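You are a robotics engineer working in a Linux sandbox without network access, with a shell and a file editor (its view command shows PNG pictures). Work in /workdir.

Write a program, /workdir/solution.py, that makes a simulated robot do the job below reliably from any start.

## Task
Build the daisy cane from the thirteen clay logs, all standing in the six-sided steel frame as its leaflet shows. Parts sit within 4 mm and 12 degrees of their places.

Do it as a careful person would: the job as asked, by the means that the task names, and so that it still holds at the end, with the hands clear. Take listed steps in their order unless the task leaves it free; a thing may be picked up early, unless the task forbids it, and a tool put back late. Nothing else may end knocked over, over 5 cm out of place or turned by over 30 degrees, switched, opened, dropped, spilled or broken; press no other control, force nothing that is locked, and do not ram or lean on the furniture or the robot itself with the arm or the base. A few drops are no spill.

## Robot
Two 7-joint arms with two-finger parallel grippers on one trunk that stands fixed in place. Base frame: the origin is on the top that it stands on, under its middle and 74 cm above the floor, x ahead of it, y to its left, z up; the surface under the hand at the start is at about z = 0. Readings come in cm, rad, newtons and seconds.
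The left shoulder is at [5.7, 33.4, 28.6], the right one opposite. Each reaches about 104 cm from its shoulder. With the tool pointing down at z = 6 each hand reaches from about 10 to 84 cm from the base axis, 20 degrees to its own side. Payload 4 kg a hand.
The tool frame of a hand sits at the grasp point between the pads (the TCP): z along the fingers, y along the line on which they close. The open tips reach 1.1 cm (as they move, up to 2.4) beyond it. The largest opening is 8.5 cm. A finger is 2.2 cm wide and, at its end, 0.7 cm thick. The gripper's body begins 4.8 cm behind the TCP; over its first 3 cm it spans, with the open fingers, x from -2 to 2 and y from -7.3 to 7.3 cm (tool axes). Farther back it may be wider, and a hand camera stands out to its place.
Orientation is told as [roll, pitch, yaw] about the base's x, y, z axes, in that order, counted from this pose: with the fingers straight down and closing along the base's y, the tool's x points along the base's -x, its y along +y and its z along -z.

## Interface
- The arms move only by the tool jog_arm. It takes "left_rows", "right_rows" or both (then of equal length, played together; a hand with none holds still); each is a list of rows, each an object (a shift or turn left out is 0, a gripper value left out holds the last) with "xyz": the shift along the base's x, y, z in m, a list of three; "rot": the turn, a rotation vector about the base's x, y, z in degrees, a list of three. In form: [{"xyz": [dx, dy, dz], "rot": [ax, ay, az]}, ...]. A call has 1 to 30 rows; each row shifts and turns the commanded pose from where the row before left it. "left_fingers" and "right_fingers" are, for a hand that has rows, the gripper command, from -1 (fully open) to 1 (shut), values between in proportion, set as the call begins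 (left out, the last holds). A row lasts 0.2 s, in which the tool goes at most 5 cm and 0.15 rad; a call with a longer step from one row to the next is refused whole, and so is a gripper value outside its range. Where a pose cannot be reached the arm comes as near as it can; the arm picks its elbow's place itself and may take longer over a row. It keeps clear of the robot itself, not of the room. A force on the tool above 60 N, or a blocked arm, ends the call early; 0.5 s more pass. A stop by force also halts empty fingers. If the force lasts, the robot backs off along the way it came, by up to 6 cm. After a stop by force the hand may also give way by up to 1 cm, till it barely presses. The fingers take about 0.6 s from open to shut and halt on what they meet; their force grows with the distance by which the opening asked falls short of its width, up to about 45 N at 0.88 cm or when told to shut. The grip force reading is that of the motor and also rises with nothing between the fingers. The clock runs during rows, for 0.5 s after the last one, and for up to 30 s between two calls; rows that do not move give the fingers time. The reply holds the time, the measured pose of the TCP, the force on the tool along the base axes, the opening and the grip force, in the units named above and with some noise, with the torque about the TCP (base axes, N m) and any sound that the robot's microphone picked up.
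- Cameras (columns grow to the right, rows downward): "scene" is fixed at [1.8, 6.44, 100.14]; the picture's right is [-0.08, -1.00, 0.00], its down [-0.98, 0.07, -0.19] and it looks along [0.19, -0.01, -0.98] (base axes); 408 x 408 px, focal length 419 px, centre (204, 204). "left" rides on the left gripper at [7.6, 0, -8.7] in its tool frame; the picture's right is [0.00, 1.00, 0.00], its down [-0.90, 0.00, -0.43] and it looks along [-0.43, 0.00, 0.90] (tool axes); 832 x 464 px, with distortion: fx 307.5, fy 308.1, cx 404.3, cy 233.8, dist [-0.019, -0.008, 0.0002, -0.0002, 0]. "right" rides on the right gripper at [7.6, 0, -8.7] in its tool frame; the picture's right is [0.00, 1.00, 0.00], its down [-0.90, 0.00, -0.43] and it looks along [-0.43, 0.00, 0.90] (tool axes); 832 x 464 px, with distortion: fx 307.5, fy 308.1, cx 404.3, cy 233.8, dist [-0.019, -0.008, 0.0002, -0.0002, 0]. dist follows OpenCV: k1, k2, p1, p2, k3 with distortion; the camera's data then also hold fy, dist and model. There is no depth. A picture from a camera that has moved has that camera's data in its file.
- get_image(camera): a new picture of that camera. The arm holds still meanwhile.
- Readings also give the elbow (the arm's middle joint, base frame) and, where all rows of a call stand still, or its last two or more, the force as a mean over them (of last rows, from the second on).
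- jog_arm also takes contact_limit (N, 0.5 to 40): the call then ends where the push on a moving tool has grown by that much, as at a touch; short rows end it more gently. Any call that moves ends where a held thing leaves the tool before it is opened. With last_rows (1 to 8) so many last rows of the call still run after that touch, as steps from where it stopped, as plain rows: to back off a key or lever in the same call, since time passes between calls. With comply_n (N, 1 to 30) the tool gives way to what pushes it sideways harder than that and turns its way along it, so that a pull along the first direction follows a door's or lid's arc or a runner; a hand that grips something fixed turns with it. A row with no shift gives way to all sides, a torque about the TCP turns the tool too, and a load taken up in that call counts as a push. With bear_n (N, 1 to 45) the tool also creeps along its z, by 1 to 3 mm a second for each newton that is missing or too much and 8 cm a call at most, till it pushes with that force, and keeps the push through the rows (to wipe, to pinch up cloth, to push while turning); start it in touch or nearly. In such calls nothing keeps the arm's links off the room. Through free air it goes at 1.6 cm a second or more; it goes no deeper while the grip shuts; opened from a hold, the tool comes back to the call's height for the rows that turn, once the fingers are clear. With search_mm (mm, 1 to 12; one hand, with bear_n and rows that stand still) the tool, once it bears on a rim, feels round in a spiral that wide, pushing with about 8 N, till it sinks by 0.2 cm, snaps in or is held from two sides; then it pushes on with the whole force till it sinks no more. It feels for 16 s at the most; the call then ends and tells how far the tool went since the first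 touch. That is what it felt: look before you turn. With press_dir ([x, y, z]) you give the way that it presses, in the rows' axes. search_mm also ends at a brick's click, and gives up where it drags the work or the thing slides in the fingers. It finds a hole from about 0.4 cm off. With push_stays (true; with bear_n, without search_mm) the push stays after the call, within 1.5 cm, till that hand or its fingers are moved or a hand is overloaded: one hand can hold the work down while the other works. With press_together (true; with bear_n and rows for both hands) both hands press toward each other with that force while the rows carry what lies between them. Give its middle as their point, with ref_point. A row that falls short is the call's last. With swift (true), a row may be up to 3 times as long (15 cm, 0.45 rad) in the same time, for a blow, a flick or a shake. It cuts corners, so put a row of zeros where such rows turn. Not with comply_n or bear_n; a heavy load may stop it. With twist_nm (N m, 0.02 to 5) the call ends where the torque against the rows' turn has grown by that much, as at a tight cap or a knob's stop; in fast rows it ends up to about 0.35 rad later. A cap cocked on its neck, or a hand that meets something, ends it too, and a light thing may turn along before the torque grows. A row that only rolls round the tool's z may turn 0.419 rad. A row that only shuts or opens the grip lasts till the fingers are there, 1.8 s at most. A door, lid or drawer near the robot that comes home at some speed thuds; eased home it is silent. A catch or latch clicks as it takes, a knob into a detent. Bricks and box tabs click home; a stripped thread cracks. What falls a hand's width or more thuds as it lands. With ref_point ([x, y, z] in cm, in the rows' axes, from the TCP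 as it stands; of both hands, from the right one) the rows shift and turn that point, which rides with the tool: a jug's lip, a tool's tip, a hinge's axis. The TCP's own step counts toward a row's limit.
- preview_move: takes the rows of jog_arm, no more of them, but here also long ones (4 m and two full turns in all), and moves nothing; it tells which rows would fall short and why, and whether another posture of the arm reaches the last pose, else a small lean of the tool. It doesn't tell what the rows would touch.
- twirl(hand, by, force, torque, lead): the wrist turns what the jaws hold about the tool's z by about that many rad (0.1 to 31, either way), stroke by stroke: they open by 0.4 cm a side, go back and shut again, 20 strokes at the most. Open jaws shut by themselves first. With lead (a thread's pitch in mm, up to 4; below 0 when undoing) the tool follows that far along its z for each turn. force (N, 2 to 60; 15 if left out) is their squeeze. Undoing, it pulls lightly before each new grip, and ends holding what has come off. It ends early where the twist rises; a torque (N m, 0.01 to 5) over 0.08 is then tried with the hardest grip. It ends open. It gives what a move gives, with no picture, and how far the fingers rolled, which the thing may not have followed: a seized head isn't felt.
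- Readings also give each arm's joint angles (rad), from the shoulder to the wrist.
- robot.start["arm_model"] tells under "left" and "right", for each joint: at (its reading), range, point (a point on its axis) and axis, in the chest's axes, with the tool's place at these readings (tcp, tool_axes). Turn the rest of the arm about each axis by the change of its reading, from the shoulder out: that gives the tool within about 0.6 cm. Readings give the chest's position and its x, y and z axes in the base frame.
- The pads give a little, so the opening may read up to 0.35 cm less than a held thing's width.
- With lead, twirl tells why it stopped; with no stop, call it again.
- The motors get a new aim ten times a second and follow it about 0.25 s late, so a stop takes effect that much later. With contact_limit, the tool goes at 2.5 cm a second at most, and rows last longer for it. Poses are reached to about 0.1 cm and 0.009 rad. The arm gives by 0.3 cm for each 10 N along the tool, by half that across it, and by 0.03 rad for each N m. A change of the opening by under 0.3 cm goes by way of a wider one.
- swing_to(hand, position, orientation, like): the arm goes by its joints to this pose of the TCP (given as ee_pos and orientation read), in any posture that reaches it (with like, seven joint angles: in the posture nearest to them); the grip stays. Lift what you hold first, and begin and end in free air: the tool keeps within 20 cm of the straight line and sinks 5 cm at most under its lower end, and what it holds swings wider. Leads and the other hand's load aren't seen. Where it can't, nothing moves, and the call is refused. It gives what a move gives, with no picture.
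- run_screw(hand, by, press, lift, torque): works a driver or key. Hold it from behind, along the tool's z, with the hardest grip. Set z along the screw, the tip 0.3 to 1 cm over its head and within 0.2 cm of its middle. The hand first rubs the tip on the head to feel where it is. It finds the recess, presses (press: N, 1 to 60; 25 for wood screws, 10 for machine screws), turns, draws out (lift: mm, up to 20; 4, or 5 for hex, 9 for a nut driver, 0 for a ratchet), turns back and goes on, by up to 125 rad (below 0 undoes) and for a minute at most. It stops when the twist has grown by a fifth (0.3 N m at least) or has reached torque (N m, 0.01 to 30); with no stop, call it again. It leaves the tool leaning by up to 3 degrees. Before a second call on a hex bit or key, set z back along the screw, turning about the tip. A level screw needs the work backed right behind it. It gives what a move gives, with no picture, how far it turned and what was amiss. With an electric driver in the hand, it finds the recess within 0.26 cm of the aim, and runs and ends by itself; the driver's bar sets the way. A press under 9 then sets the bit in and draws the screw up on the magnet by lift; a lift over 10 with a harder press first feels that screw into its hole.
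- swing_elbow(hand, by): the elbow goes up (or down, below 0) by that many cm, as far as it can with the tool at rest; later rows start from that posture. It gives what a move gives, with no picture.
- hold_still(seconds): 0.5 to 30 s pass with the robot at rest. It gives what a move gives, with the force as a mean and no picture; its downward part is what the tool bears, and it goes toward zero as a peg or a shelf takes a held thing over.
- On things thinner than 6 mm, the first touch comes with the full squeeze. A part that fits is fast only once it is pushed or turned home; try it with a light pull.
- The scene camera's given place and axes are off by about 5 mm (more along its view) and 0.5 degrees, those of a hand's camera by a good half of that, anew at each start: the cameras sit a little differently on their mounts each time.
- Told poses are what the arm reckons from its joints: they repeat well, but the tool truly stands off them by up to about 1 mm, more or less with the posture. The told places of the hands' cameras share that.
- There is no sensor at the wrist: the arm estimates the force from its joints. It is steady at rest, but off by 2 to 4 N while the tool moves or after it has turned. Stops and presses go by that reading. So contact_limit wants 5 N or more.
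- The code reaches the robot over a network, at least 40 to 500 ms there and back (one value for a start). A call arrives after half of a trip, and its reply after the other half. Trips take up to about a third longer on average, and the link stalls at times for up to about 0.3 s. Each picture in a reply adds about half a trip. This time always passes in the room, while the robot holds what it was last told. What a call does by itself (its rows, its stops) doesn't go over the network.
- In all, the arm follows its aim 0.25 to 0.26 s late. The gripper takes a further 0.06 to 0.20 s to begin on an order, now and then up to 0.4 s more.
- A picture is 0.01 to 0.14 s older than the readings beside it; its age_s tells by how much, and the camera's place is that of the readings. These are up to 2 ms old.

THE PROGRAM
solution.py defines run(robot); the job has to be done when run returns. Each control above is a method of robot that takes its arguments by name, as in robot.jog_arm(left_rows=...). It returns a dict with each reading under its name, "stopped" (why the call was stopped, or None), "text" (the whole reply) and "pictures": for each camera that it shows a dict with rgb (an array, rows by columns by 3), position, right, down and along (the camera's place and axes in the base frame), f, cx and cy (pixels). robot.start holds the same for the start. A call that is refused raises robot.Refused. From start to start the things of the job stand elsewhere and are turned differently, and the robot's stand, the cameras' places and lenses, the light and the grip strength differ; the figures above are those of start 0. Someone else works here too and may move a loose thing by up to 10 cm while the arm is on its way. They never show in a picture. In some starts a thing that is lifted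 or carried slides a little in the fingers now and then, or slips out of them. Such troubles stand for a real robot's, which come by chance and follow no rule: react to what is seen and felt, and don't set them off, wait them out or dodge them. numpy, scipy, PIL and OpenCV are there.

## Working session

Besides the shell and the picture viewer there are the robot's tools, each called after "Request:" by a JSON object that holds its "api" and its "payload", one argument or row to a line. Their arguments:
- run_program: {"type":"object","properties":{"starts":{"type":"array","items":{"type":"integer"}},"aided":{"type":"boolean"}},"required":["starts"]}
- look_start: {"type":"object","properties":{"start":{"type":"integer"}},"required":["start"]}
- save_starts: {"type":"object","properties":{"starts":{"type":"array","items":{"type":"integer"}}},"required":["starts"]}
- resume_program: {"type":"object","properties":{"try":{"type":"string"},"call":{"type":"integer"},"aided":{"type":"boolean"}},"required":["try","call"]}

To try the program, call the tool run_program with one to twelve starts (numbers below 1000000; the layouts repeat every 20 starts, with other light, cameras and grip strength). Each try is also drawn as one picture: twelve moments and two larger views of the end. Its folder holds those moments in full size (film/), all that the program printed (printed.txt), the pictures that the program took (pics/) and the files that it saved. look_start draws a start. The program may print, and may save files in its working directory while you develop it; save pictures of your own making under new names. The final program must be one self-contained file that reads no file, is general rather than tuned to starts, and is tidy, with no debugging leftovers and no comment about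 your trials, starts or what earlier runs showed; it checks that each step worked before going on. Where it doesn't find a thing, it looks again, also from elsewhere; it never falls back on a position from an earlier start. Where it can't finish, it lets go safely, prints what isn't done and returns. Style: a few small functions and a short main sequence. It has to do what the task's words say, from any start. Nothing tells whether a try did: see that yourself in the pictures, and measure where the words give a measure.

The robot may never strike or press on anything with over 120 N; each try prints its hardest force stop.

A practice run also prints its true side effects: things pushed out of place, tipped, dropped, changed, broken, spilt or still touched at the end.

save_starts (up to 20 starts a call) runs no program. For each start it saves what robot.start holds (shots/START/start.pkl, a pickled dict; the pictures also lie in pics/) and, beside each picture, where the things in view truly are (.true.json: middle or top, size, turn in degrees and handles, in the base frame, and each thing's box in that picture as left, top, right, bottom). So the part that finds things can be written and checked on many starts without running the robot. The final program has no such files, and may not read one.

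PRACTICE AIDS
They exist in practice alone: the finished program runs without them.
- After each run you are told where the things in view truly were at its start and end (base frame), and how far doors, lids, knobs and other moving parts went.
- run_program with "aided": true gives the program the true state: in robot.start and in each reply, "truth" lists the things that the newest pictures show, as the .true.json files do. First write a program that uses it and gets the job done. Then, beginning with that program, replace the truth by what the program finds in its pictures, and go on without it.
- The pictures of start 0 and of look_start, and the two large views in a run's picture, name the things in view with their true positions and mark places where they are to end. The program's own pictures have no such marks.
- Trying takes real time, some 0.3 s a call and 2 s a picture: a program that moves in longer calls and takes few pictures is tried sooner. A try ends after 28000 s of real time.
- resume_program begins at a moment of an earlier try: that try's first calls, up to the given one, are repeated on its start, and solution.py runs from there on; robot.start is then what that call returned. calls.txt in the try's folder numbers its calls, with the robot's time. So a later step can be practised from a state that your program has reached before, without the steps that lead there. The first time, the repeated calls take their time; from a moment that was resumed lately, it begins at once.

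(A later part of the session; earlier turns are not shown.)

Request:
{"api": "run_program", "payload": {
  "starts": [0,1,2,3,4,5],
  "aided": true
}}

```text
start 0: the program ran to its end; ended at 436 s after 318 calls; force stops 0; side effects: none; picture: runs/005_start0/film.png
truly, at the start (base frame, cm): black filler log middle [14.8, 12.5, 1.8], turned 71.0 degrees; black filler log middle [29.0, 27.5, 1.8], turned -113.0 degrees; black filler log middle [13.0, -12.2, 1.8], turned 126.0 degrees; black filler log middle [21.7, 18.9, 1.8], turned -118.0 degrees; black filler log middle [18.9, -17.0, 1.8], turned 53.0 degrees; black filler log middle [39.0, 27.0, 1.8], turned 153.0 degrees; white petal log middle [28.1, 18.4, 1.8], turned -139.0 degrees; pink petal log middle [35.1, -16.2, 1.8], turned 85.0 degrees; white petal log middle [40.6, 15.8, 1.8], turned 133.0 degrees; pink petal log middle [35.1, -21.1, 1.8], turned 22.0 degrees; white petal log middle [23.9, -6.6, 1.8], turned 105.0 degrees; pink petal log middle [33.2, -4.9, 1.8], turned -24.0 degrees; round yellow log middle [18.7, -2.0, 1.8], turned -14.0 degrees; sign post middle [42.0, 51.3, 11.2], turned -90.0 degrees; slotted rail middle [35.5, 35.5, 1.0], turned 0.0 degrees; slotted rail middle [35.5, 40.4, 1.0], turned 0.0 degrees
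truly, at the end (base frame, cm): black filler log middle [35.0, 5.4, 1.7], turned -178.0 degrees; black filler log middle [29.9, 3.1, 2.9], turned -147.0 degrees; black filler log middle [36.4, -1.1, 1.2], turned -103.0 degrees; black filler log middle [32.7, 4.0, 1.6], turned -13.0 degrees; black filler log middle [32.1, 7.6, 1.7], turned -63.0 degrees; black filler log middle [37.1, -7.6, 0.7], turned 58.0 degrees; white petal log middle [35.3, 2.8, 3.2], turned -63.0 degrees; pink petal log middle [30.5, 17.5, 1.0], turned -150.0 degrees; white petal log middle [35.7, 13.8, 1.2], turned -24.0 degrees; pink petal log middle [30.3, 4.8, 3.0], turned -71.0 degrees; white petal log middle [26.2, 6.9, 1.0], turned -1.0 degrees; pink petal log middle [36.1, 5.6, 4.1], turned -5.0 degrees; round yellow log middle [33.1, 4.9, 4.1], turned -15.0 degrees; slotted rail middle [35.5, 35.5, 1.0], turned 0.0 degrees; slotted rail middle [35.5, 40.4, 1.0], turned 0.0 degrees; stepped cheek middle [32.0, 51.3, 6.6], turned -90.0 degrees
179.0 tilt 0 rel [-0.01 -0.13 -3.47] w 2.16 22.1
STOP 307.8 stopped in row 12 (left hand): the force on the tool changed by as much as was asked; the commanded pose now lies on the row's line, as far along as the tool got {}
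    down 307.8 [30.6, 4.9, 4.1] -180.0 tilt 0 rel [-0.01 -0.1  -3.5 ] w 2.16 21.0
    END [0.48 0.2  3.4 ] -12.0 40
9 pink left [33.2 -4.9  1.8] -30 [-1.754 -0.695 -2.365  1.705 -0.572  0.979 -2.602]
    grip 324.6 [33.3, -4.9, 1.8] -23.0 tilt 0 rel [ 0.02  0.03 -3.45] w 2.16 22.3
    over 332.4 [35.5, 5.1, 7.1] 1.0 tilt 0 rel [-0.03  0.09 -3.44] w 2.16 22.5
STOP 335.6 stopped in row 10 (left hand): the force on the tool changed by as much as was asked; the commanded pose now lies on the row's line, as far along as the tool got {}
    down 335.6 [35.5, 5.1, 4.9] 1.0 tilt 0 rel [-0.03  0.12 -3.43] w 2.16 22.1
    END [0.08 0.1  4.2 ] -1.0 1
10 pink left [ 35.1 -16.2   1.8] -150 [-1.794 -0.88  -2.435  1.281 -0.569  1.183 -2.625]
    grip 352.3 [35.1, -16.2, 1.8] 85.0 tilt 0 rel [ 0.11  0.02 -3.46] w 2.16 22.0
    over 357.7 [31.9, 7.1, 7.1] 120.0 tilt 0 rel [ 0.09  0.04 -3.44] w 2.16 22.5
STOP 361.2 stopped in row 12 (left hand): the force on the tool changed by as much as was asked; the commanded pose now lies on the row's line, as far along as the tool got {}
    down 361.2 [31.9, 7.1, 4.2] 120.0 tilt 0 rel [ 0.05  0.04 -3.43] w 2.16 22.0
    END [-0.05 -0.1   4.2 ] 0.0 1
11 pink left [ 35.1 -21.1   1.8] -150 [-1.887 -0.857 -2.623  1.239 -0.422  1.154 -1.899]
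    grip 379.9 [34.8, -21.2, 1.8] 32.0 tilt 0 rel [ 0.9   0.34 -3.42] w 2.23 26.0
    over 391.0 [31.4, 3.9, 7.1] -108.0 tilt 2 rel [ 0.98  0.37 -3.44] w 2.23 26.3
STOP 394.5 stopped in row 12 (left hand): the force on the tool changed by as much as was asked; the commanded pose now lies on the row's line, as far along as the tool got {}
    down 394.5 [31.5, 3.8, 4.2] -108.0 tilt 1 rel [ 0.89  0.37 -3.38] w 2.2 26.3
    END [-0.9  -2.24  3.  ] 22.0 73
12 yellow left [18.7 -2.   1.8] -150 [-1.251 -0.628 -2.093  2.005 -0.695  0.92  -1.028]
    grip 413.2 [18.6, -2.0, 1.8] -14.0 tilt 1 rel [ 0.12  0.05 -3.39] w 1.8 18.3
    over 421.5 [32.9, 4.9, 7.2] -14.0 tilt 1 rel [ 0.06  0.06 -3.41] w 1.8 18.1
STOP 425.0 stopped in row 12 (left hand): the force on the tool changed by as much as was asked; the commanded pose now lies on the row's line, as far along as the tool got {}
    down 425.0 [33.0, 5.0, 4.4] -14.0 tilt 1 rel [ 0.04  0.06 -3.31] w 1.8 17.6
    END [ 0.1 -0.1  4.1] -15.0 1

start 1: the program ran to its end; ended at 408 s after 299 calls; force stops 2, the hardest at 81 N; side effects: ds block tipped; ds cheek0 tipped; ds post0 tipped; ds cheek1 tipped; ds post1 tipped; ds block was pushed out of place; picture: runs/005_start1/film.png
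truly, at the start (base frame, cm): black filler log middle [24.1, 18.4, 1.8], turned 76.0 degrees; black filler log middle [23.8, 22.7, 1.8], turned -121.0 degrees; black filler log middle [41.8, 3.4, 1.8], turned -22.0 degrees; black filler log middle [26.2, -14.6, 1.8], turned 89.0 degrees; black filler log middle [25.3, -11.0, 1.8], turned 70.0 degrees; black filler log middle [14.2, 7.6, 1.8], turned -143.0 degrees; white petal log middle [19.5, 6.4, 1.8], turned -13.0 degrees; pink petal log middle [25.5, -26.5, 1.8], turned 67.0 degrees; white petal log middle [37.5, 19.2, 1.8], turned -32.0 degrees; pink petal log middle [11.2, -3.0, 1.8], turned -113.0 degrees; white petal log middle [29.8, -5.1, 1.8], turned 174.0 degrees; pink petal log middle [37.5, 9.0, 1.8], turned 14.0 degrees; round yellow log middle [42.7, -3.3, 1.8], turned 7.0 degrees; cane leaflet middle [56.8, 8.6, 13.3], turned -90.0 degrees; slotted rail middle [30.5, 35.5, 1.0], turned 0.0 degrees; sign post middle [37.0, 51.3, 11.2], turned -90.0 degrees
truly, at the end (base frame, cm): black filler log middle [28.1, 3.0, 1.6], turned -4.0 degrees; black filler log middle [26.9, 7.6, 2.3], turned 166.0 degrees; black filler log middle [29.8, 5.3, 1.7], turned 56.0 degrees; black filler log middle [26.2, -14.6, 1.8], turned 89.0 degrees; black filler log middle [25.3, -11.0, 1.8], turned 70.0 degrees; black filler log middle [19.2, 1.2, 0.8], turned 149.0 degrees; white petal log middle [29.6, 7.8, 3.3], turned 55.0 degrees; pink petal log middle [25.5, -26.5, 1.8], turned 67.0 degrees; white petal log middle [25.9, 4.6, 3.1], turned 175.0 degrees; pink petal log middle [11.2, -3.0, 1.8], turned -113.0 degrees; white petal log middle [30.5, -5.3, 1.8], turned 174.0 degrees; pink petal log middle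 [8.9, 20.5, 1.1], turned -46.0 degrees; round yellow log middle [42.7, -3.3, 1.8], turned 7.0 degrees; steel cane frame middle [28.0, 5.0, 1.1], turned -90.0 degrees; cane leaflet middle [56.8, 8.6, 13.3], turned -90.0 degrees
 by as much as was asked; the commanded pose now lies on the row's line, as far along as the tool got {}
    down 233.1 [29.3, 7.2, 4.2] 61.0 tilt 1 rel [-0.04  0.12 -3.39] w 2.55 16.4
    END [ 0.72 -0.04  3.3 ] -5.0 55
STOP 242.0 stopped in row 8 (right hand): the arm was blocked (upper arm on something outside); the commanded pose is now the measured one {}
7 white left [29.8 -5.1  1.8] 150 [-1.99  -0.408 -2.978  0.757 -0.066  1.967 -0.731]
    grip 252.1 [29.8, -5.1, 1.8] 174.0 tilt 0 rel [  1.25   5.02 -46.71] w 1.55 0.0
    over 260.9 [37.5, 19.2, 1.8] -32.0 tilt 0 rel [16.42 -8.36 -9.1 ] w 1.55 0.0
LOST
8 white left [37.5 19.2  1.8] 30 [-2.142 -0.244 -2.594  0.916 -0.161  2.023  1.363]
    grip 273.6 [37.5, 19.2, 1.8] -32.0 tilt 0 rel [ 0.02  0.05 -3.72] w 2.81 19.9
    over 287.9 [29.6, 7.7, 3.3] 55.0 tilt 55 rel [-4.9  -0.42 -7.57] w 2.81 19.0
    down 291.3 [29.6, 7.7, 3.3] 55.0 tilt 55 rel [-4.93 -0.43 -4.01] w 2.81 19.6
    END [-0.32  0.4   3.1 ] -5.0 51
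9 pink left [37.5  9.   1.8] 30 [-2.197 -0.421 -2.88   0.67  -0.14   2.058  0.323]
    grip 313.4 [37.4, 8.9, 1.8] 14.0 tilt 0 rel [-0.07  0.06 -3.73] w 2.81 19.6
    over 321.9 [11.2, -3.0, 1.8] -113.0 tilt 0 rel [-13.66   9.72 -43.2 ] w 2.81 19.7
    down 325.1 [11.2, -3.0, 1.8] -113.0 tilt 0 rel [-13.66   9.72 -43.2 ] w 2.81 20.0
    END [-19.22  -8.     1.8 ] -113.0 0
10 pink left [11.2 -3.   1.8] -30 [-1.868 -0.351 -2.613  0.93  -0.204  1.895  0.476]
    grip 337.3 [11.2, -3.0, 1.8] -113.0 tilt 0 rel [ 12.42 -11.32 -43.12] w 1.63 0.1
STOP 343.0 stopped in row 6 (right hand): the force on the tool passed its limit at 81 N (the readings are from after the stop) (hand on the other arm); the commanded pose is now the measured one {}
STOP 344.2 stopped in row 4 (right hand): the force on the tool passed its limit at 60 N (the readings are from after the stop); the commanded pose is now the measured one {}
    over 346.0 [11.2, -3.0, 1.8] -113.0 tilt 0 rel [ -8.7   15.87 -12.65] w 1.63 0.1
LOST
11 pink left [ 25.5 -26.5   1.8] -150 [-1.271 -0.67  -2.079  1.906 -0.602  0.787 -0.365]
    grip 355.7 [25.5, -26.5, 1.8] 67.0 tilt 0 rel [16.69 -2.84 -4.72] w 1.63 0.2
    over 370.1 [25.5, -26.5, 1.8] 67.0 tilt 0 rel [-29.87   1.3   -8.8 ] w 1.63 0.0
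LOST
12 yellow left [42.7 -3.3  1.8] -30 [-2.96  -0.663 -2.098  1.963 -0.855  0.744  0.536]
    grip 385.3 [42.7, -3.3, 1.8] 7.0 tilt 0 rel [ 0.12 -0.43 -5.09] w 1.33 0.0
    over 401.8 [42.7, -3.3, 1.8] 7.0 tilt 0 rel [16.91 -2.31 -8.76] w 1.33 0.0
LOST

start 2: the program ran to its end; ended at 502 s after 318 calls; force stops 0; side effects: none; picture: runs/005_start2/film.png
truly, at the start (base frame, cm): black filler log middle [37.6, 19.3, 1.8], turned 31.0 degrees; black filler log middle [11.5, 16.9, 1.8], turned 115.0 degrees; black filler log middle [40.5, 27.4, 1.8], turned -13.0 degrees; black filler log middle [40.0, -8.3, 1.8], turned -160.0 degrees; black filler log middle [43.5, 18.3, 1.8], turned 167.0 degrees; black filler log middle [46.2, 13.7, 1.8], turned -141.0 degrees; white petal log middle [24.1, 27.8, 1.8], turned 133.0 degrees; pink petal log middle [36.1, 30.8, 1.8], turned 109.0 degrees; white petal log middle [30.5, -9.0, 1.8], turned 152.0 degrees; pink petal log middle [36.0, -3.5, 1.8], turned -107.0 degrees; white petal log middle [47.8, -9.5, 1.8], turned -25.0 degrees; pink petal log middle [17.5, 8.9, 1.8], turned -72.0 degrees; round yellow log middle [41.2, 1.0, 1.8], turned -169.0 degrees; sign post middle [42.0, 56.3, 11.2], turned -90.0 degrees; cane leaflet middle [62.4, 10.0, 13.3], turned -90.0 degrees; slotted rail middle [35.5, 40.5, 1.0], turned 0.0 degrees
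truly, at the end (base frame, cm): black filler log middle [32.1, 10.2, 1.7], turned 128.0 degrees; black filler log middle [32.4, 21.0, 0.7], turned -160.0 degrees; black filler log middle [29.8, 8.1, 2.8], turned 30.0 degrees; black filler log middle [32.0, 12.7, 1.8], turned 120.0 degrees; black filler log middle [36.3, 8.0, 2.8], turned 149.0 degrees; black filler log middle [39.7, -2.6, 0.7], turned 110.0 degrees; white petal log middle [32.4, 7.5, 2.7], turned -115.0 degrees; pink petal log middle [35.7, 1.0, 1.0], turned -135.0 degrees; white petal log middle [35.5, 11.8, 2.8], turned 91.0 degrees; pink petal log middle [34.7, 8.5, 3.6], turned 19.0 degrees; white petal log middle [29.4, 10.4, 3.5], turned 171.0 degrees; pink petal log middle [24.9, 6.3, 1.8], turned -68.0 degrees; round yellow log middle [33.1, 9.9, 4.1], turned -164.0 degrees; sign post middle [42.0, 56.3, 11.2], turned -90.0 degrees; slotted rail middle [35.5, 40.5, 1.0], turned 0.0 degrees; slotted rail middle [35.5, 45.4, 1.0], turned 0.0 degrees
 1 rel [-0.04  0.06 -3.46] w 2.15 17.6
    END [-0.34 -1.2   2.8 ] -64.0 54
8 white right [47.8 -9.5  1.8] -30 [ 0.557  0.606  0.077  1.667 -0.061  0.876  1.724]
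    grip 341.5 [47.8, -9.5, 1.8] -24.0 tilt 0 rel [ 0.06  0.05 -3.43] w 2.15 18.0
    over 351.0 [30.6, 10.0, 7.2] -179.0 tilt 0 rel [-0.02 -0.   -3.39] w 2.15 17.8
STOP 354.9 stopped in row 12 (right hand): the force on the tool changed by as much as was asked; the commanded pose now lies on the row's line, as far along as the tool got {}
    down 354.9 [30.6, 10.0, 4.1] -179.0 tilt 0 rel [-0.03  0.05 -3.43] w 2.15 18.4
    END [ 0.88 -0.4   3.4 ] -5.0 53
9 pink right [36.  -3.5  1.8] 30 [ 0.93   0.501  0.218  1.878 -0.145  0.777  1.162]
    grip 375.7 [35.9, -3.5, 1.8] -107.0 tilt 0 rel [ 0.01 -0.07 -3.39] w 2.15 17.3
    over 383.8 [35.4, 9.9, 7.2] 0.0 tilt 0 rel [-0.04 -0.08 -3.45] w 2.15 16.9
STOP 386.6 stopped in row 8 (right hand): the force on the tool changed by as much as was asked; the commanded pose now lies on the row's line, as far along as the tool got {}
    down 386.6 [35.4, 9.9, 5.5] 0.0 tilt 0 rel [ 0.   -0.07 -3.4 ] w 2.15 17.2
    END [-0.62 -1.5   3.8 ] 9.0 56
10 pink right [17.5  8.9  1.8] -150 [ 1.881  0.651  0.89   1.855 -0.627  0.935 -1.442]
    grip 410.9 [24.9, 6.3, 1.8] -68.0 tilt 0 rel [-7.21 -3.02 -3.37] w 1.55 0.0
    over 423.5 [34.8, 8.5, 3.8] 9.0 tilt 56 rel [ 4.39 -1.64 -6.77] w 1.55 0.1
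LOST
11 pink left [36.1 30.8  1.8] -30 [-0.208  0.319 -0.335  2.229  0.175  0.618  1.504]
    grip 442.3 [36.1, 30.8, 1.8] 109.0 tilt 1 rel [-0.04  0.02 -3.47] w 2.15 18.0
    over 452.2 [31.9, 7.8, 7.1] -120.0 tilt 1 rel [-0.08  0.15 -3.5 ] w 2.15 17.8
STOP 454.6 stopped in row 5 (left hand): the force on the tool changed by as much as was asked; the commanded pose now lies on the row's line, as far along as the tool got {}
    down 454.6 [31.9, 7.9, 6.2] -120.0 tilt 1 rel [-0.07  0.11 -3.51] w 2.15 18.4
    END [-1.98  2.45  3.7 ] 136.0 66
12 yellow left [41.2  1.   1.8] 150 [ 0.232  0.77  -0.84   1.66   0.653  1.016  2.185]
    grip 477.6 [41.1, 1.0, 1.8] -169.0 tilt 0 rel [-0.05  0.03 -3.47] w 1.81 14.5
    over 486.3 [33.0, 10.0, 7.1] -169.0 tilt 0 rel [-0.04  0.02 -3.48] w 1.81 14.1
STOP 490.1 stopped in row 12 (left hand): the force on the tool changed by as much as was asked; the commanded pose now lies on the row's line, as far along as the tool got {}
    down 490.1 [32.8, 10.1, 4.3] -168.0 tilt 10 rel [-0.28  0.05 -3.44] w 1.81 13.8
    END [ 0.1 -0.1  4.1] -164.0 28

start 3: the program ran to its end; ended at 375 s after 293 calls; force stops 1, the hardest at 64 N; side effects: none; picture: runs/005_start3/film.png
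truly, at the start (base frame, cm): black filler log middle [14.3, -6.1, 1.8], turned -77.0 degrees; black filler log middle [28.2, 23.6, 1.8], turned -101.0 degrees; black filler log middle [23.5, -23.6, 1.8], turned -84.0 degrees; black filler log middle [45.4, -10.5, 1.8], turned -148.0 degrees; black filler log middle [22.0, 2.1, 1.8], turned -35.0 degrees; black filler log middle [24.1, 8.7, 1.8], turned 149.0 degrees; white petal log middle [44.3, 20.4, 1.8], turned -125.0 degrees; pink petal log middle [36.6, 22.4, 1.8], turned 104.0 degrees; white petal log middle [33.9, -10.0, 1.8], turned -153.0 degrees; pink petal log middle [32.8, 11.5, 1.8], turned 180.0 degrees; white petal log middle [18.4, 26.4, 1.8], turned 173.0 degrees; pink petal log middle [21.9, -34.2, 1.8], turned 174.0 degrees; round yellow log middle [41.7, 5.2, 1.8], turned -85.0 degrees; sign post middle [42.0, 46.3, 11.2], turned -90.0 degrees; cane leaflet middle [62.4, 0.0, 13.3], turned -90.0 degrees; sign post middle [42.0, 50.7, 11.2], turned -90.0 degrees
truly, at the end (base frame, cm): black filler log middle [34.2, -0.9, 1.6], turned -125.0 degrees; black filler log middle [28.2, 23.6, 1.8], turned -101.0 degrees; black filler log middle [23.5, -23.6, 1.8], turned -84.0 degrees; black filler log middle [36.7, 12.0, 0.7], turned 174.0 degrees; black filler log middle [36.1, 1.5, 2.3], turned 11.0 degrees; black filler log middle [40.0, -8.3, 0.7], turned 179.0 degrees; pink petal log middle [19.1, 5.6, 1.1], turned 94.0 degrees; white petal log middle [31.9, 1.8, 2.3], turned 137.0 degrees; pink petal log middle [32.3, -1.7, 2.8], turned -41.0 degrees; white petal log middle [18.4, 26.4, 1.8], turned 173.0 degrees; pink petal log middle [21.9, -34.2, 1.8], turned 174.0 degrees; round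 yellow log middle [41.4, 5.2, 1.8], turned -94.0 degrees; sign post middle [42.0, 46.3, 11.2], turned -90.0 degrees; slotted rail middle [35.5, 30.5, 1.0], turned 0.0 degrees; sign post middle [42.0, 50.7, 11.2], turned -90.0 degrees; stepped cheek middle [32.0, 46.3, 6.6], turned -90.0 degrees
ilt 1 rel [ 0.42 -0.19 -3.73] w 2.32 42.7
    END [-1.41  1.85  2.3 ] 78.0 90
7 white left [44.3 20.4  1.8] -150 [-2.171 -0.723 -2.032  1.906 -0.778  1.028  2.45 ]
    grip 245.0 [46.6, 10.7, 1.8] -121.0 tilt 0 rel [-9.45 -3.19 -3.36] w 1.56 0.0
    over 252.5 [31.9, 1.8, 2.3] 138.0 tilt 90 rel [ 3.87 -2.2  -8.28] w 1.56 0.2
LOST
8 white right [18.4 26.4  1.8] -30 [-1.682 -0.59  -2.646  0.806 -0.283  1.775  0.127]
    grip 266.1 [18.4, 26.4, 1.8] 173.0 tilt 0 rel [  6.09  -4.75 -37.43] w 1.6 0.0
    over 274.7 [31.9, 1.8, 2.3] 138.0 tilt 90 rel [-0.4  -2.08 -8.6 ] w 1.6 0.2
LOST
STOP 277.0 stopped in row 9 (left hand): the force on the tool passed its limit at 64 N (the readings are from after the stop) (hand on the other arm); the commanded pose is now the measured one {}
9 pink right [32.8 11.5  1.8] -30 [-1.681 -0.569 -2.48   1.173 -0.403  1.464  0.333]
    grip 283.1 [32.7, 11.5, 1.8] 179.0 tilt 0 rel [ 0.05  0.07 -3.44] w 2.77 43.3
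    over 291.4 [35.6, 0.0, 7.1] -1.0 tilt 0 rel [ 0.15  0.1  -3.48] w 2.77 43.8
STOP 294.2 stopped in row 11 (right hand): the force on the tool changed by as much as was asked; the commanded pose now lies on the row's line, as far along as the tool got {}
    down 294.2 [35.6, 0.0, 4.7] -1.0 tilt 0 rel [ 0.15  0.12 -3.44] w 2.77 44.4
    END [-3.12 -1.7   2.8 ] -41.0 125
10 pink right [36.6 22.4  1.8] -30 [-1.733 -1.045 -2.201  1.045 -0.787  1.326 -0.749]
    grip 308.0 [36.7, 22.5, 1.8] 104.0 tilt 0 rel [ 0.16 -0.09 -3.35] w 2.77 42.8
    over 313.1 [31.8, 2.2, 7.2] 120.0 tilt 0 rel [ 0.11 -0.02 -3.39] w 2.77 42.7
STOP 315.4 stopped in row 8 (right hand): the force on the tool changed by as much as was asked; the commanded pose now lies on the row's line, as far along as the tool got {}
    down 315.4 [31.9, 2.2, 5.4] 120.0 tilt 0 rel [ 0.15 -0.1  -3.39] w 2.77 42.4
    END [-3.54  1.46  2.8 ] -161.0 125
11 pink left [ 21.9 -34.2   1.8] 30 [-1.388 -0.997 -1.808  1.206 -0.784  1.525 -0.73 ]
    grip 338.0 [21.9, -34.2, 1.8] 174.0 tilt 0 rel [ 12.65  13.29 -18.46] w 1.56 0.0
    over 352.4 [21.9, -34.2, 1.8] 174.0 tilt 0 rel [32.53 -9.97 -9.19] w 1.56 0.1
LOST
12 yellow left [41.7  5.2  1.8] 150 [-3.061 -0.571 -2.073  0.796 -0.73   2.049  2.428]
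    grip 367.8 [41.9, 5.1, 1.9] -88.0 tilt 12 rel [-0.35 -0.14 -3.84] w 1.6 17.6
STOP 369.0 stopped in row 3 (left hand): the held thing left the tool; the commanded pose is now the measured one {}
    over 371.3 [41.4, 5.2, 1.8] -94.0 tilt 0 rel [ 8.29 -5.43 -8.64] w 1.33 0.1
LOST

start 4: the program ran to its end; ended at 433 s after 319 calls; force stops 0; side effects: none; picture: runs/005_start4/film.png
truly, at the start (base frame, cm): black filler log middle [41.1, 5.0, 1.8], turned 31.0 degrees; black filler log middle [42.6, -14.5, 1.8], turned 141.0 degrees; black filler log middle [30.0, 10.3, 1.8], turned 13.0 degrees; black filler log middle [38.7, -26.1, 1.8], turned 71.0 degrees; black filler log middle [16.8, -14.0, 1.8], turned -44.0 degrees; black filler log middle [29.3, 18.4, 1.8], turned 178.0 degrees; white petal log middle [46.9, 8.3, 1.8], turned 83.0 degrees; pink petal log middle [31.5, -9.5, 1.8], turned -22.0 degrees; white petal log middle [35.1, 13.9, 1.8], turned 166.0 degrees; pink petal log middle [20.1, -1.7, 1.8], turned -132.0 degrees; white petal log middle [43.1, -20.7, 1.8], turned 55.0 degrees; pink petal log middle [35.9, -17.2, 1.8], turned 121.0 degrees; round yellow log middle [30.6, -13.9, 1.8], turned -66.0 degrees; cane leaflet middle [62.2, 1.6, 13.3], turned -91.0 degrees; steel cane frame middle [33.0, 0.0, 1.1], turned -90.0 degrees; slotted rail middle [35.5, 30.5, 1.0], turned 0.0 degrees
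truly, at the end (base frame, cm): black filler log middle [35.0, 0.4, 1.7], turned 90.0 degrees; black filler log middle [33.9, -2.6, 1.6], turned 120.0 degrees; black filler log middle [41.7, -5.3, 0.7], turned -24.0 degrees; black filler log middle [38.3, -24.3, 0.7], turned 10.0 degrees; black filler log middle [33.9, 1.9, 2.8], turned -138.0 degrees; black filler log middle [32.4, 2.4, 1.7], turned 127.0 degrees; white petal log middle [42.1, 3.0, 1.0], turned 41.0 degrees; pink petal log middle [31.5, -9.6, 1.8], turned -20.0 degrees; white petal log middle [34.5, 15.9, 1.0], turned -165.0 degrees; pink petal log middle [20.1, -1.7, 1.8], turned -132.0 degrees; white petal log middle [31.2, -0.9, 2.0], turned 101.0 degrees; pink petal log middle [28.3, -10.8, 1.1], turned 2.0 degrees; round yellow log middle [50.2, -32.7, 0.9], turned -60.0 degrees; steel cane frame middle [33.0, 0.0, 1.1], turned -90.0 degrees; cane leaflet middle [62.2, 1.6, 13.3], turned -91.0 degrees; slotted rail middle [35.5, 30.5, 1.0], turned 0.0 degrees
1.8] -30 [ 0.443  0.607 -0.152  1.67   0.113  0.874  1.58 ]
    grip 258.6 [46.9, 8.3, 1.8] 83.0 tilt 0 rel [-0.04  0.03 -3.37] w 2.16 12.6
    over 271.6 [34.4, -2.0, 7.2] -60.0 tilt 0 rel [-0.02  0.14 -3.38] w 2.16 12.2
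STOP 275.0 stopped in row 12 (left hand): the force on the tool changed by as much as was asked; the commanded pose now lies on the row's line, as far along as the tool got {}
    down 275.0 [34.4, -2.0, 4.2] -60.0 tilt 0 rel [-0.06  0.12 -3.33] w 2.16 12.0
    END [-0.07  0.26  4.1 ] 0.0 1
8 white right [ 43.1 -20.7   1.8] -150 [ 0.824  0.658  0.897  2.066 -0.747  0.777  2.351]
    grip 302.2 [43.1, -20.7, 1.8] 55.0 tilt 0 rel [-0.03 -0.01 -3.4 ] w 2.52 17.8
    over 315.3 [30.3, -0.6, 7.3] -175.0 tilt 25 rel [-0.56 -0.38 -3.25] w 2.48 19.8
    down 318.6 [30.4, -0.6, 3.7] -174.0 tilt 25 rel [-0.53 -0.38 -3.33] w 2.48 19.5
    END [-0.62  0.9   2.1 ] -79.0 90
9 pink left [31.5 -9.5  1.8] -30 [ 0.632  0.328 -0.36   1.531  0.12   1.307  3.051]
    grip 339.9 [35.9, -17.2, 1.8] 121.0 tilt 0 rel [ 15.17  -8.02 -27.11] w 1.56 0.0
    over 346.2 [31.5, -9.5, 1.8] -22.0 tilt 0 rel [  2.71  -9.16 -23.44] w 1.56 0.1
LOST
10 pink left [20.1 -1.7  1.8] -30 [ 0.609  0.374 -0.37   1.607  0.145  1.189  3.044]
    grip 354.1 [20.1, -1.7, 1.8] -132.0 tilt 0 rel [ 13.42  -2.8  -23.43] w 1.56 0.1
    over 365.6 [20.1, -1.7, 1.8] -132.0 tilt 0 rel [-3.73 11.81 -9.08] w 1.56 0.1
LOST
11 pink left [ 35.9 -17.2   1.8] 150 [ 0.846  0.878  0.157  0.274 -0.122  2.004 -0.574]
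    grip 381.4 [36.0, -17.1, 1.8] 122.0 tilt 0 rel [-0.11 -0.02 -3.64] w 2.48 16.6
    over 392.7 [20.1, -1.7, 1.8] -132.0 tilt 0 rel [-10.03   6.17  -9.  ] w 2.48 17.2
STOP 395.9 stopped in row 11 (left hand): the force on the tool changed by as much as was asked; the commanded pose now lies on the row's line, as far along as the tool got {}
    down 395.9 [31.9, -2.1, 4.8] -118.0 tilt 5 rel [-0.09  0.02 -3.62] w 2.48 20.8
    END [6.64 3.5  1.8 ] 100.0 0
12 yellow left [ 30.6 -13.9   1.8] -30 [ 0.55   1.009 -1.129  1.438  0.922  1.295 -1.41 ]
    grip 414.1 [30.6, -13.9, 1.8] -66.0 tilt 0 rel [ 0.02  0.1  -3.4 ] w 1.8 12.0
    over 421.9 [33.1, 0.0, 7.2] -66.0 tilt 0 rel [-0.03  0.07 -3.37] w 1.8 11.7
STOP 424.9 stopped in row 10 (left hand): the force on the tool changed by as much as was asked; the commanded pose now lies on the row's line, as far along as the tool got {}
    down 424.9 [33.1, 0.0, 4.8] -66.0 tilt 2 rel [-0.07  0.07 -3.45] w 1.8 11.8
    END [ 17.2 -32.7   0.9] -60.0 90

start 5: the program ran to its end; ended at 443 s after 322 calls; force stops 0; side effects: none; picture: runs/005_start5/film.png
truly, at the start (base frame, cm): black filler log middle [4.2, 24.3, 1.8], turned 113.0 degrees; black filler log middle [15.7, 15.7, 1.8], turned 34.0 degrees; black filler log middle [38.2, 30.0, 1.8], turned -156.0 degrees; black filler log middle [12.9, -6.7, 1.8], turned -60.0 degrees; black filler log middle [39.0, 20.9, 1.8], turned -27.0 degrees; black filler log middle [41.0, 41.1, 1.8], turned 54.0 degrees; white petal log middle [33.9, 29.6, 1.8], turned -174.0 degrees; pink petal log middle [27.3, -15.4, 1.8], turned -41.0 degrees; white petal log middle [29.8, -8.7, 1.8], turned -99.0 degrees; pink petal log middle [10.7, 19.9, 1.8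], turned -70.0 degrees; white petal log middle [10.8, 14.0, 1.8], turned -91.0 degrees; pink petal log middle [33.7, -1.7, 1.8], turned 13.0 degrees; round yellow log middle [39.8, -0.3, 1.8], turned 77.0 degrees; sign post middle [37.0, 61.3, 11.2], turned -90.0 degrees; sign post middle [37.0, 65.7, 11.2], turned -90.0 degrees; cane leaflet middle [55.8, 13.9, 13.3], turned -88.0 degrees
truly, at the end (base frame, cm): black filler log middle [4.2, 24.3, 1.8], turned 113.0 degrees; black filler log middle [28.9, 15.5, 1.6], turned 93.0 degrees; black filler log middle [26.9, 12.1, 2.2], turned -120.0 degrees; black filler log middle [20.3, 17.3, 0.7], turned 165.0 degrees; black filler log middle [29.1, 13.3, 1.7], turned -87.0 degrees; black filler log middle [25.9, 15.8, 1.6], turned 179.0 degrees; white petal log middle [28.4, 17.8, 2.7], turned 23.0 degrees; pink petal log middle [31.2, 12.1, 3.2], turned -19.0 degrees; white petal log middle [29.8, -8.7, 1.8], turned -99.0 degrees; pink petal log middle [24.9, 16.8, 3.4], turned 129.0 degrees; white petal log middle [30.5, 6.8, 1.0], turned 2.0 degrees; pink petal log middle [54.4, 57.4, 1.8], turned -124.0 degrees; round yellow log middle [24.2, 13.6, 3.1], turned 115.0 degrees; sign post middle [37.0, 61.3, 11.2], turned -90.0 degrees; slotted rail middle [30.5, 45.5, 1.0], turned 0.0 degrees; sign post middle [37.0, 65.7, 11.2], turned -90.0 degrees
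 -64.0 tilt 0 rel [ 0.03 -0.03 -3.46] w 2.17 18.9
    END [0.14 0.03 4.2 ] -4.0 1
STOP 284.0 stopped in row 11 (right hand): the arm was blocked (upper arm on something outside); the commanded pose is now the measured one {}
8 white left [29.8 -8.7  1.8] 30 [ 3.063 -0.688  1.646  1.908  0.724  1.258  2.691]
    grip 296.2 [29.8, -8.7, 1.8] -99.0 tilt 0 rel [ 11.55  -4.07 -17.45] w 1.56 0.1
    over 312.2 [29.8, -8.7, 1.8] -99.0 tilt 0 rel [ 8.38 22.83 -9.19] w 1.56 0.1
LOST
9 pink left [33.7 -1.7  1.8] -30 [ 0.089 -0.024  0.113  1.107 -0.028  2.053 -2.178]
    grip 326.4 [27.3, -15.4, 1.8] -41.0 tilt 0 rel [ -2.06 -15.29  -3.81] w 2.75 31.9
STOP 334.3 stopped in row 2 (left hand): the held thing left the tool; the commanded pose is now the measured one {'heard': 'thud'}
    over 340.0 [10.7, 19.9, 1.8] -70.0 tilt 0 rel [-19.35  -5.87  -9.17] w 1.56 0.1
LOST
10 pink right [10.7 19.9  1.8] -150 [ 1.73   0.721  0.419  1.482 -0.316  1.    -1.995]
    grip 360.0 [10.7, 19.8, 1.8] -71.0 tilt 0 rel [-0.05  0.13 -3.55] w 2.17 18.5
    over 370.8 [26.8, 17.1, 7.1] 119.0 tilt 0 rel [-0.02 -0.05 -3.46] w 2.17 18.5
STOP 372.7 stopped in row 5 (right hand): the force on the tool changed by as much as was asked; the commanded pose now lies on the row's line, as far along as the tool got {}
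    down 372.7 [26.7, 17.1, 6.3] 119.0 tilt 1 rel [-0.04 -0.07 -3.5 ] w 2.17 18.5
    END [0.14 1.64 3.5 ] -3.0 94
11 pink left [ 27.3 -15.4   1.8] -30 [ 1.155  0.689  0.049  1.497 -0.084  0.949 -2.313]
    grip 398.9 [27.3, -15.4, 1.8] -41.0 tilt 0 rel [ 0.01 -0.   -3.41] w 2.75 31.7
    over 405.9 [26.8, 12.9, 7.2] -120.0 tilt 0 rel [ 0.01  0.03 -3.37] w 2.75 31.7
STOP 408.5 stopped in row 8 (left hand): the force on the tool changed by as much as was asked; the commanded pose now lies on the row's line, as far along as the tool got {}
    down 408.5 [26.8, 13.0, 5.3] -120.0 tilt 0 rel [-0.08  0.   -3.39] w 2.75 31.7
    END [-1.73  0.4   3.9 ] 46.0 85
12 yellow left [39.8 -0.3  1.8] -150 [ 0.784  0.602  0.045  1.672 -0.075  0.88  -1.899]
    grip 421.6 [39.8, -0.3, 1.8] 77.0 tilt 0 rel [-0.01 -0.02 -3.39] w 1.81 15.8
    over 429.1 [27.9, 14.9, 7.2] 77.0 tilt 0 rel [ 0.05 -0.06 -3.38] w 1.81 15.7
STOP 430.4 stopped in row 3 (left hand): the force on the tool changed by as much as was asked; the commanded pose now lies on the row's line, as far along as the tool got {}
    down 430.4 [28.0, 15.0, 6.9] 77.0 tilt 0 rel [ 0.02 -0.03 -3.4 ] w 1.81 16.0
    END [-3.8 -1.4  3.1] 115.0 86
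```

```bash
cd /workdir; head -32 runs/005_start0/printed.txt | cut -c1-150; echo; for s in 1 2 3 4 5; do sed -n '2,5p' runs/005_start$s/printed.txt; grep END runs/005_start$s/printed.txt | head -3; done
```

```text
frame [33.  5.] 13
[ 0.412 -0.112  0.202  1.854  0.021  1.401  1.707] [  2.   -35.3   70.39]
[ 0.414 -0.112  0.202  1.854  0.021  1.401  1.705] [  2.   -35.3   70.39] None
[-1.147 -0.204 -0.937  1.841 -0.169  1.419  2.164] [ 1.6  25.1  69.69]
[-0.738 -0.136 -0.649  1.847 -0.087  1.401  2.03 ] [ 1.09 29.41 70.21] None
0 black right [21.7 18.9  1.8] -150 [ 1.326  0.728  0.089  1.415 -0.068  1.005 -2.763]
    grip 42.5 [21.7, 18.9, 1.8] -120.0 tilt 1 rel [-0.04 -0.03 -3.37] w 2.2 44.7
    over 51.0 [36.0, 6.8, 7.2] -152.0 tilt 1 rel [-0.02  0.05 -3.37] w 2.2 44.7
    down 55.1 [36.0, 6.7, 2.7] -152.0 tilt 1 rel [-0.09  0.   -3.41] w 2.2 45.2
    END [-3.85 -0.43  1.6 ] -38.0 90
1 black right [14.8 12.5  1.8] 30 [ 1.459  0.572  0.119  1.73  -0.08   0.843 -2.69 ]
    grip 68.3 [14.8, 12.5, 1.8] 70.0 tilt 0 rel [ 0.06  0.04 -3.43] w 2.2 44.8
    over 74.3 [36.2, 3.3, 7.2] 148.0 tilt 0 rel [-0.07 -0.1  -3.39] w 2.2 44.9
STOP 78.3 stopped in row 15 (right hand): the force on the tool changed by as much as was asked; the commanded pose now lies on the row's line, as far
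    down 78.3 [36.1, 3.3, 3.7] 147.0 tilt 3 rel [ 0.01 -0.09 -3.45] w 2.2 44.9
    END [-2.15  1.3   1.7 ] -148.0 90
2 black left [39.  27.   1.8] -30 [-2.189 -0.632 -1.937  2.115 -0.757  0.932  1.684]
    grip 99.5 [38.9, 27.0, 1.8] 154.0 tilt 0 rel [ 0.03  0.03 -3.45] w 2.2 44.4
    over 108.4 [33.0, 1.3, 7.2] 92.0 tilt 0 rel [-0.02  0.02 -3.44] w 2.2 44.8
STOP 112.2 stopped in row 14 (left hand): the force on the tool changed by as much as was asked; the commanded pose now lies on the row's line, as far
    down 112.2 [33.0, 1.4, 3.8] 92.0 tilt 0 rel [ 0.    0.01 -3.42] w 2.2 44.9
    END [-3.1 -0.2  1.6] 87.0 90
3 black left [29.  27.5  1.8] -150 [-1.995 -0.4   -1.888  2.398 -0.599  0.707  2.007]
    grip 125.1 [29.0, 27.5, 1.8] -114.0 tilt 0 rel [ 0.02 -0.   -3.44] w 2.23 44.8
    over 134.1 [29.9, 3.2, 7.2] -151.0 tilt 0 rel [-0.    0.04 -3.39] w 2.2 45.1
    down 138.3 [29.9, 3.3, 2.7] -151.0 tilt 0 rel [ 0.07  0.02 -3.45] w 2.2 44.9
    END [ 0.01 -0.35  2.5 ] 17.0 54
4 black left [ 18.9 -17.    1.8] -150 [-1.361 -0.843 -2.227  1.504 -0.7    1.147 -2.185]
    grip 158.9 [19.1, -17.2, 1.9] 9.0 tilt 9 rel [ 0.22  0.2  -3.4 ] w 1.66 27.2
    over 168.2 [29.6, 6.6, 7.1] -73.0 tilt 9 rel [ 0.29  0.24 -3.47] w 1.66 27.0
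STOP 171.9 stopped in row 13 (left hand): the force on the tool changed by as much as was asked; the commanded pose now lies on the row's line, as far
    down 171.9 [29.5, 6.7, 4.0] -71.0 tilt 6 rel [ 0.36  0.14 -3.44] w 1.58 26.1

[-0.239 -0.112 -0.367  1.847 -0.042  1.393  1.799] [  1.09 -32.39  70.39]
[-0.237 -0.108 -0.37   1.845 -0.04   1.395  1.798] [  1.19 -32.4   70.39] None
[-1.684  0.286 -2.011  1.838  0.264  1.435  1.539] [ 3.3  44.09 69.08]
[-1.799  0.232 -2.051  1.836  0.211  1.421  1.627] [ 2.51 41.59 69.69] None
    END [-2.44 -1.59  1.7 ] 33.0 90
    END [-2.15  1.3   1.7 ] 69.0 90
    END [-1.9  0.3  1.7] 85.0 90
[-0.15  -0.112 -0.288  1.848 -0.035  1.395  1.787] [  1.12 -32.8   70.4 ]
[-0.148 -0.106 -0.291  1.847 -0.033  1.396  1.787] [  1.29 -32.9   70.41] None
[-1.944  0.239 -2.018  1.829  0.218  1.422  1.799] [ 1.21 41.2  69.6 ]
[-2.22   0.159 -2.171  1.831  0.134  1.405  1.937] [ 1.11 36.99 70.2 ] None
    END [-4.35  0.9   1.6 ] 110.0 90
    END [-0.5  -0.17  2.7 ] 148.0 0
    END [-1.9  2.6  2.7] -152.0 0
[-0.105 -0.11  -0.251  1.848 -0.028  1.395  1.777] [  1.2  -33.1   70.39]
[-0.103 -0.105 -0.255  1.847 -0.024  1.395  1.775] [  1.41 -33.08  70.41] None
[-1.22  -0.264 -1.068  1.829 -0.232  1.442  2.117] [ 1.19 22.49 69.09]
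[-1.121 -0.215 -1.033  1.827 -0.187  1.426  2.047] [ 1.11 24.81 69.61] None
    END [-0.83 -0.21  2.7 ] -23.0 0
    END [-2.03  2.29  2.7 ] 37.0 0
    END [-5.   2.8  2.3] 94.0 64
[ 0.997 -0.171  0.681  1.868  0.11   1.405  1.587] [  2.91 -39.09  70.12]
[ 0.995 -0.169  0.681  1.866  0.108  1.407  1.585] [  2.9  -38.99  70.1 ] None
[-0.141 -0.105 -0.284  1.845 -0.031  1.398  1.782] [ 1.4  32.91 70.38]
[-0.14  -0.103 -0.286  1.843 -0.031  1.398  1.778] [ 1.52 32.89 70.41] None
    END [-2.46 -1.23  1.7 ] 44.0 90
    END [-2.05  0.32  1.7 ] 104.0 90
    END [-1.3  1.   2.3] 175.0 60
[ 0.497 -0.124  0.272  1.864  0.033  1.393  1.688] [  1.8  -35.9   70.39]
[ 0.499 -0.117  0.271  1.861  0.035  1.396  1.684] [  2.09 -35.8   70.4 ] None
[-0.014 -0.093  0.297  1.834  0.026  1.398  2.225] [ 2.29 33.5  70.49]
[-0.012 -0.094  0.295  1.833  0.028  1.398  2.225] [ 2.2  33.49 70.48] None
    END [-3.11 -1.55  1.7 ] -107.0 90
    END [-1.81 -1.51  1.7 ] -45.0 90
    END [-0.8 -0.3  3.1] -24.0 53
```

```bash
cd /workdir; cat > dev/aided2.py <<'E'
import numpy as np, pickle, json
from scipy.spatial.transform import Rotation as Rot
LOG=open('log.txt','w')
def say(*a): print(*a,file=LOG,flush=True)
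def wrap(a): return (a+np.pi)%(2*np.pi)-np.pi
def rz(yaw,v): return Rot.from_euler('z',yaw,degrees=True).apply(v)
def ori(yaw,tilt=0): return Rot.from_euler('yz',[tilt,yaw],degrees=True)
class Arm:
    def __init__(s,robot,side):
        s.robot=robot;s.side=side;s.r=robot.start; s.sg=1 if side=='left' else -1
        s.p=s.g('ee_pos'); s.R=s.Rm()
    def g(s,k): return np.array(s.r[s.side+'_'+k])
    def Rm(s): return Rot.from_euler('xyz',s.g('orientation'))
    @property
    def yaw(s): return s.R.as_euler('xyz')[2]
    def swing(s,p,yaw,tilt=0):
        R=ori(yaw,tilt); w=np.array(p)+R.apply([0,0,31])-[6,33*s.sg,28.6]
        b=np.arctan2(w[1],w[0]); j4=np.arccos(np.clip((w@w-42.1**2-31.4**2)/(2*42.1*31.4),-1,1))
        j2=np.arctan2(np.hypot(*w[:2]),w[2])-np.arctan2(31.4*np.sin(j4),42.1+31.4*np.cos(j4))
        like=[-s.sg*b,j2,0,j4,0,np.pi-j2-j4,float(np.clip(wrap(np.pi+s.sg*(b-np.radians(yaw))),-2.9,2.9))]
        t0=s.r['time_s']
        try: s.r=s.robot.swing_to(hand=s.side,position=[float(v) for v in p],orientation=list(R.as_euler('xyz')),like=like)
        except s.robot.Refused as e: say('REFUSED',s.side,p,yaw,e); return False
        s.p=np.array(p,float);s.R=R
        say('  swing',s.side,s.p.round(1),round(yaw),'err',(s.g('ee_pos')-s.p).round(2),(s.Rm()*R.inv()).as_rotvec().round(3),'dq',(s.g('joint angles')-like).round(2),s.r['time_s'],s.r['stopped'],s.r.get('heard'))
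        if s.r['stopped']: s.p=s.g('ee_pos'); s.R=s.Rm(); say('STOP',s.r['stopped'])
        return True
    def go(s,p=None,R=None,step=4.0,width=None,extra=0,**kw):
        p=s.p if p is None else np.array(p,float); R=s.R if R is None else R
        d=p-s.p; w=(R*s.R.inv()).as_rotvec()
        n=int(max(1,np.ceil(np.linalg.norm(d)/step),np.ceil(np.linalg.norm(w)/0.14)))
        rows=[{'xyz':list(d/n/100),'rot':list(np.degrees(w/n))}]*n+[{}]*extra
        a={s.side+'_rows':rows}
        if width is not None: a[s.side+'_fingers']=1-width/4.25
        s.r=s.robot.jog_arm(**a,**kw)
        s.p=p;s.R=R
        say('     go',s.p.round(2),'err',(s.g('ee_pos')-s.p).round(2),(s.Rm()*R.inv()).as_rotvec().round(3),s.g('contact_force'),s.r['time_s'])
        if s.r['stopped'] or np.linalg.norm(s.g('ee_pos')-p)>0.5: s.p=s.g('ee_pos'); s.R=s.Rm(); say('STOP',s.r['stopped'],s.r.get('heard'),s.r['text'].split('chest axes')[1][60:])
TR={}
def snap(a,name):
    r=a.robot.get_image(camera=a.side)
    p=r['pictures'][a.side]
    TR[name]=dict(side=a.side,pos=[float(v) for v in p['position']],truth=r['truth'],state={k:v for k,v in a.r.items() if k.startswith(a.side)})
    json.dump(TR,open('truth.json','w'))
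    return r['truth']
def near(tr,kind,p):
    c=[t for t in tr if kind in t['name']]
    return min(c,key=lambda t:np.linalg.norm(np.array(t['centre'])-p)) if c else None
def show(tag,a,t):
    if t is None: say('   ',tag,None); return
    rel=a.Rm().inv().apply(np.array(t['centre'])-a.g('ee_pos'))
    say('  *',tag,a.r['time_s'],t['centre'],t['yaw'],'tilt',t['tilt'],'rel',rel.round(2),'w',a.g('grip_width'),a.g('gripper_force'))
def settle(a,goal,R):
    goal=np.array(goal,float); a.go(goal,R,extra=1)
    for i in range(3):
        e=goal-a.g('ee_pos')
        if np.linalg.norm(e[:2])<0.035: break
        a.go(a.p+0.8*e,extra=1)
def run(robot):
    arms=[Arm(robot,'right'),Arm(robot,'left')]
    tr=robot.start['truth']
    f=[t['centre'][:2] for t in tr if 'frame' in t['name']]
    F=np.array(f[0]) if f else np.array(min([t['centre'][:2] for t in tr if 'post' in t['name']]))-[9,46.3]
    logs=[t for t in tr if 'log' in t['name']]
    def park(a): a.swing([34,a.sg*max(30,a.sg*F[1]+27),38],a.sg*40)
    for a in arms: a.go([min(a.p[0],45),a.p[1],38])
    for a in sorted(arms,key=lambda a:-abs(a.p[1])): park(a)
    for a in arms:
        a.swing([36,a.sg*14,36],0,20); a.go(extra=1); snap(a,'survey_'+a.side)
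    for a in arms: park(a)
    for a in arms:
        a.swing([*F,25],0)
        for k,(y,t,d) in enumerate(((0,0,5),(90,0,0),(180,0,5),(260,0,0),(130,-25,-2))):
            a.swing(np.array([*F,9])+rz(a.sg*y,[d,0,0]),a.sg*y,t); a.go(extra=1); snap(a,f'cal_{a.side}_{k}')
        a.go(a.p+[0,0,10]); park(a)
    plan=[('black',d,3.55) for d in (30,-30,-90,-150,150,90)]+[('white',d,2.40) for d in (60,-60,180)]+[('pink',d,2.42) for d in (0,120,-120)]+[('yellow',0,0)]
    cur=None; res=[]
    for i,(kind,deg,rad) in enumerate(plan):
        c=[t for t in logs if kind in t['name']]
        if not c: continue
        t=min(c,key=lambda t:np.linalg.norm(t['centre'][:2]-F)); logs.remove(t)
        p=np.array(t['centre'])
        a=min(arms,key=lambda a:abs(np.linalg.norm(p[:2]-[6,33*a.sg])-47)-(3 if a is cur else 0))
        if cur is not None and cur is not a: cur.go(cur.p+[0,0,8]); park(cur)
        w={'black':1.45,'yellow':1.8}.get(kind,2.1)
        def gyaw(t):
            want=np.arctan2(*(np.array(t['centre'][:2])-F)[::-1])
            return min((60,-60,120,-120) if kind=='black' else (30,-30,150,-150),key=lambda g:abs(wrap(np.radians(t['yaw']+g)-want)))
        g=gyaw(t)
        if cur is not a: a.swing([*F,24],t['yaw']+g)
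        cur=a
        say('*',i,kind,a.side,p,g)
        if not a.swing([*p[:2],14],t['yaw']+g): res.append('refused'); continue
        snap(a,f'{i}_look')
        for k in range(2):
            a.go([*p[:2],12],ori(t['yaw']+g),width=w+1.4)
            settle(a,[*p[:2],7],ori(t['yaw']+g)); t2=near(snap(a,f'{i}_pre{k}'),kind,p)
            if t2 is None or np.linalg.norm(t2['centre']-p)<0.3 or np.linalg.norm(t2['centre']-p)>11: break
            say('* MOVED',t,t2); t=t2;p=np.array(t['centre']); a.go(a.p+[0,0,5])
        a.go(a.p-[0,0,1.8],step=0.9,extra=1); a.go(width=w-0.5,extra=2)
        show('grip',a,near(snap(a,f'{i}_grip'),kind,a.p-[0,0,3.4]))
        a.go(a.p+[0,0,9],step=2)
        show('lift',a,near(a.r.get('truth',[]),kind,a.p-[0,0,3.4]))
        S=np.array([*F,0])+rz(deg,[rad,0,0])
        y=deg+g
        if kind=='black': y=min((y,y+180),key=lambda v:abs(wrap(np.radians(v)-a.yaw)))
        if kind=='yellow': y=np.degrees(a.yaw)
        a.swing(S+[0,0,14],y)
        settle(a,S+[0,0,10.6],ori(y))
        t=near(snap(a,f'{i}_over'),kind,a.p-[0,0,3.4]); show('over',a,t)
        if a.g('gripper_force')<5: say('* LOST'); res.append('lost'); a.go(a.p+[0,0,4]); continue
        a.go(a.p-[0,0,10.6-(6.12 if kind=='black' else 7.0)],step=0.3,contact_limit=6)
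        show('down',a,near(snap(a,f'{i}_down'),kind,a.p-[0,0,3.4]))
        a.go(width=w+0.6,extra=2); a.go(a.p+[0,0,2.5],step=1)
        a.go(np.array([*F,9])+rz(np.degrees(a.yaw),[4,0,0]),width=8.5,extra=1)
        t=near(snap(a,f'{i}_after'),kind,S+[0,0,2.7])
        say('  * END',rz(-deg,np.array(t['centre'])-S).round(2),np.degrees(wrap(np.radians(t['yaw']-deg))).round(),t['tilt'])
        res.append('ok' if np.linalg.norm(t['centre']-S-[0,0,2.7])<0.3 else 'bad')
        a.go(a.p+[0,0,5])
    park(cur); print(res)
E
cp dev/aided2.py solution.py
```

```text
(no output)
```

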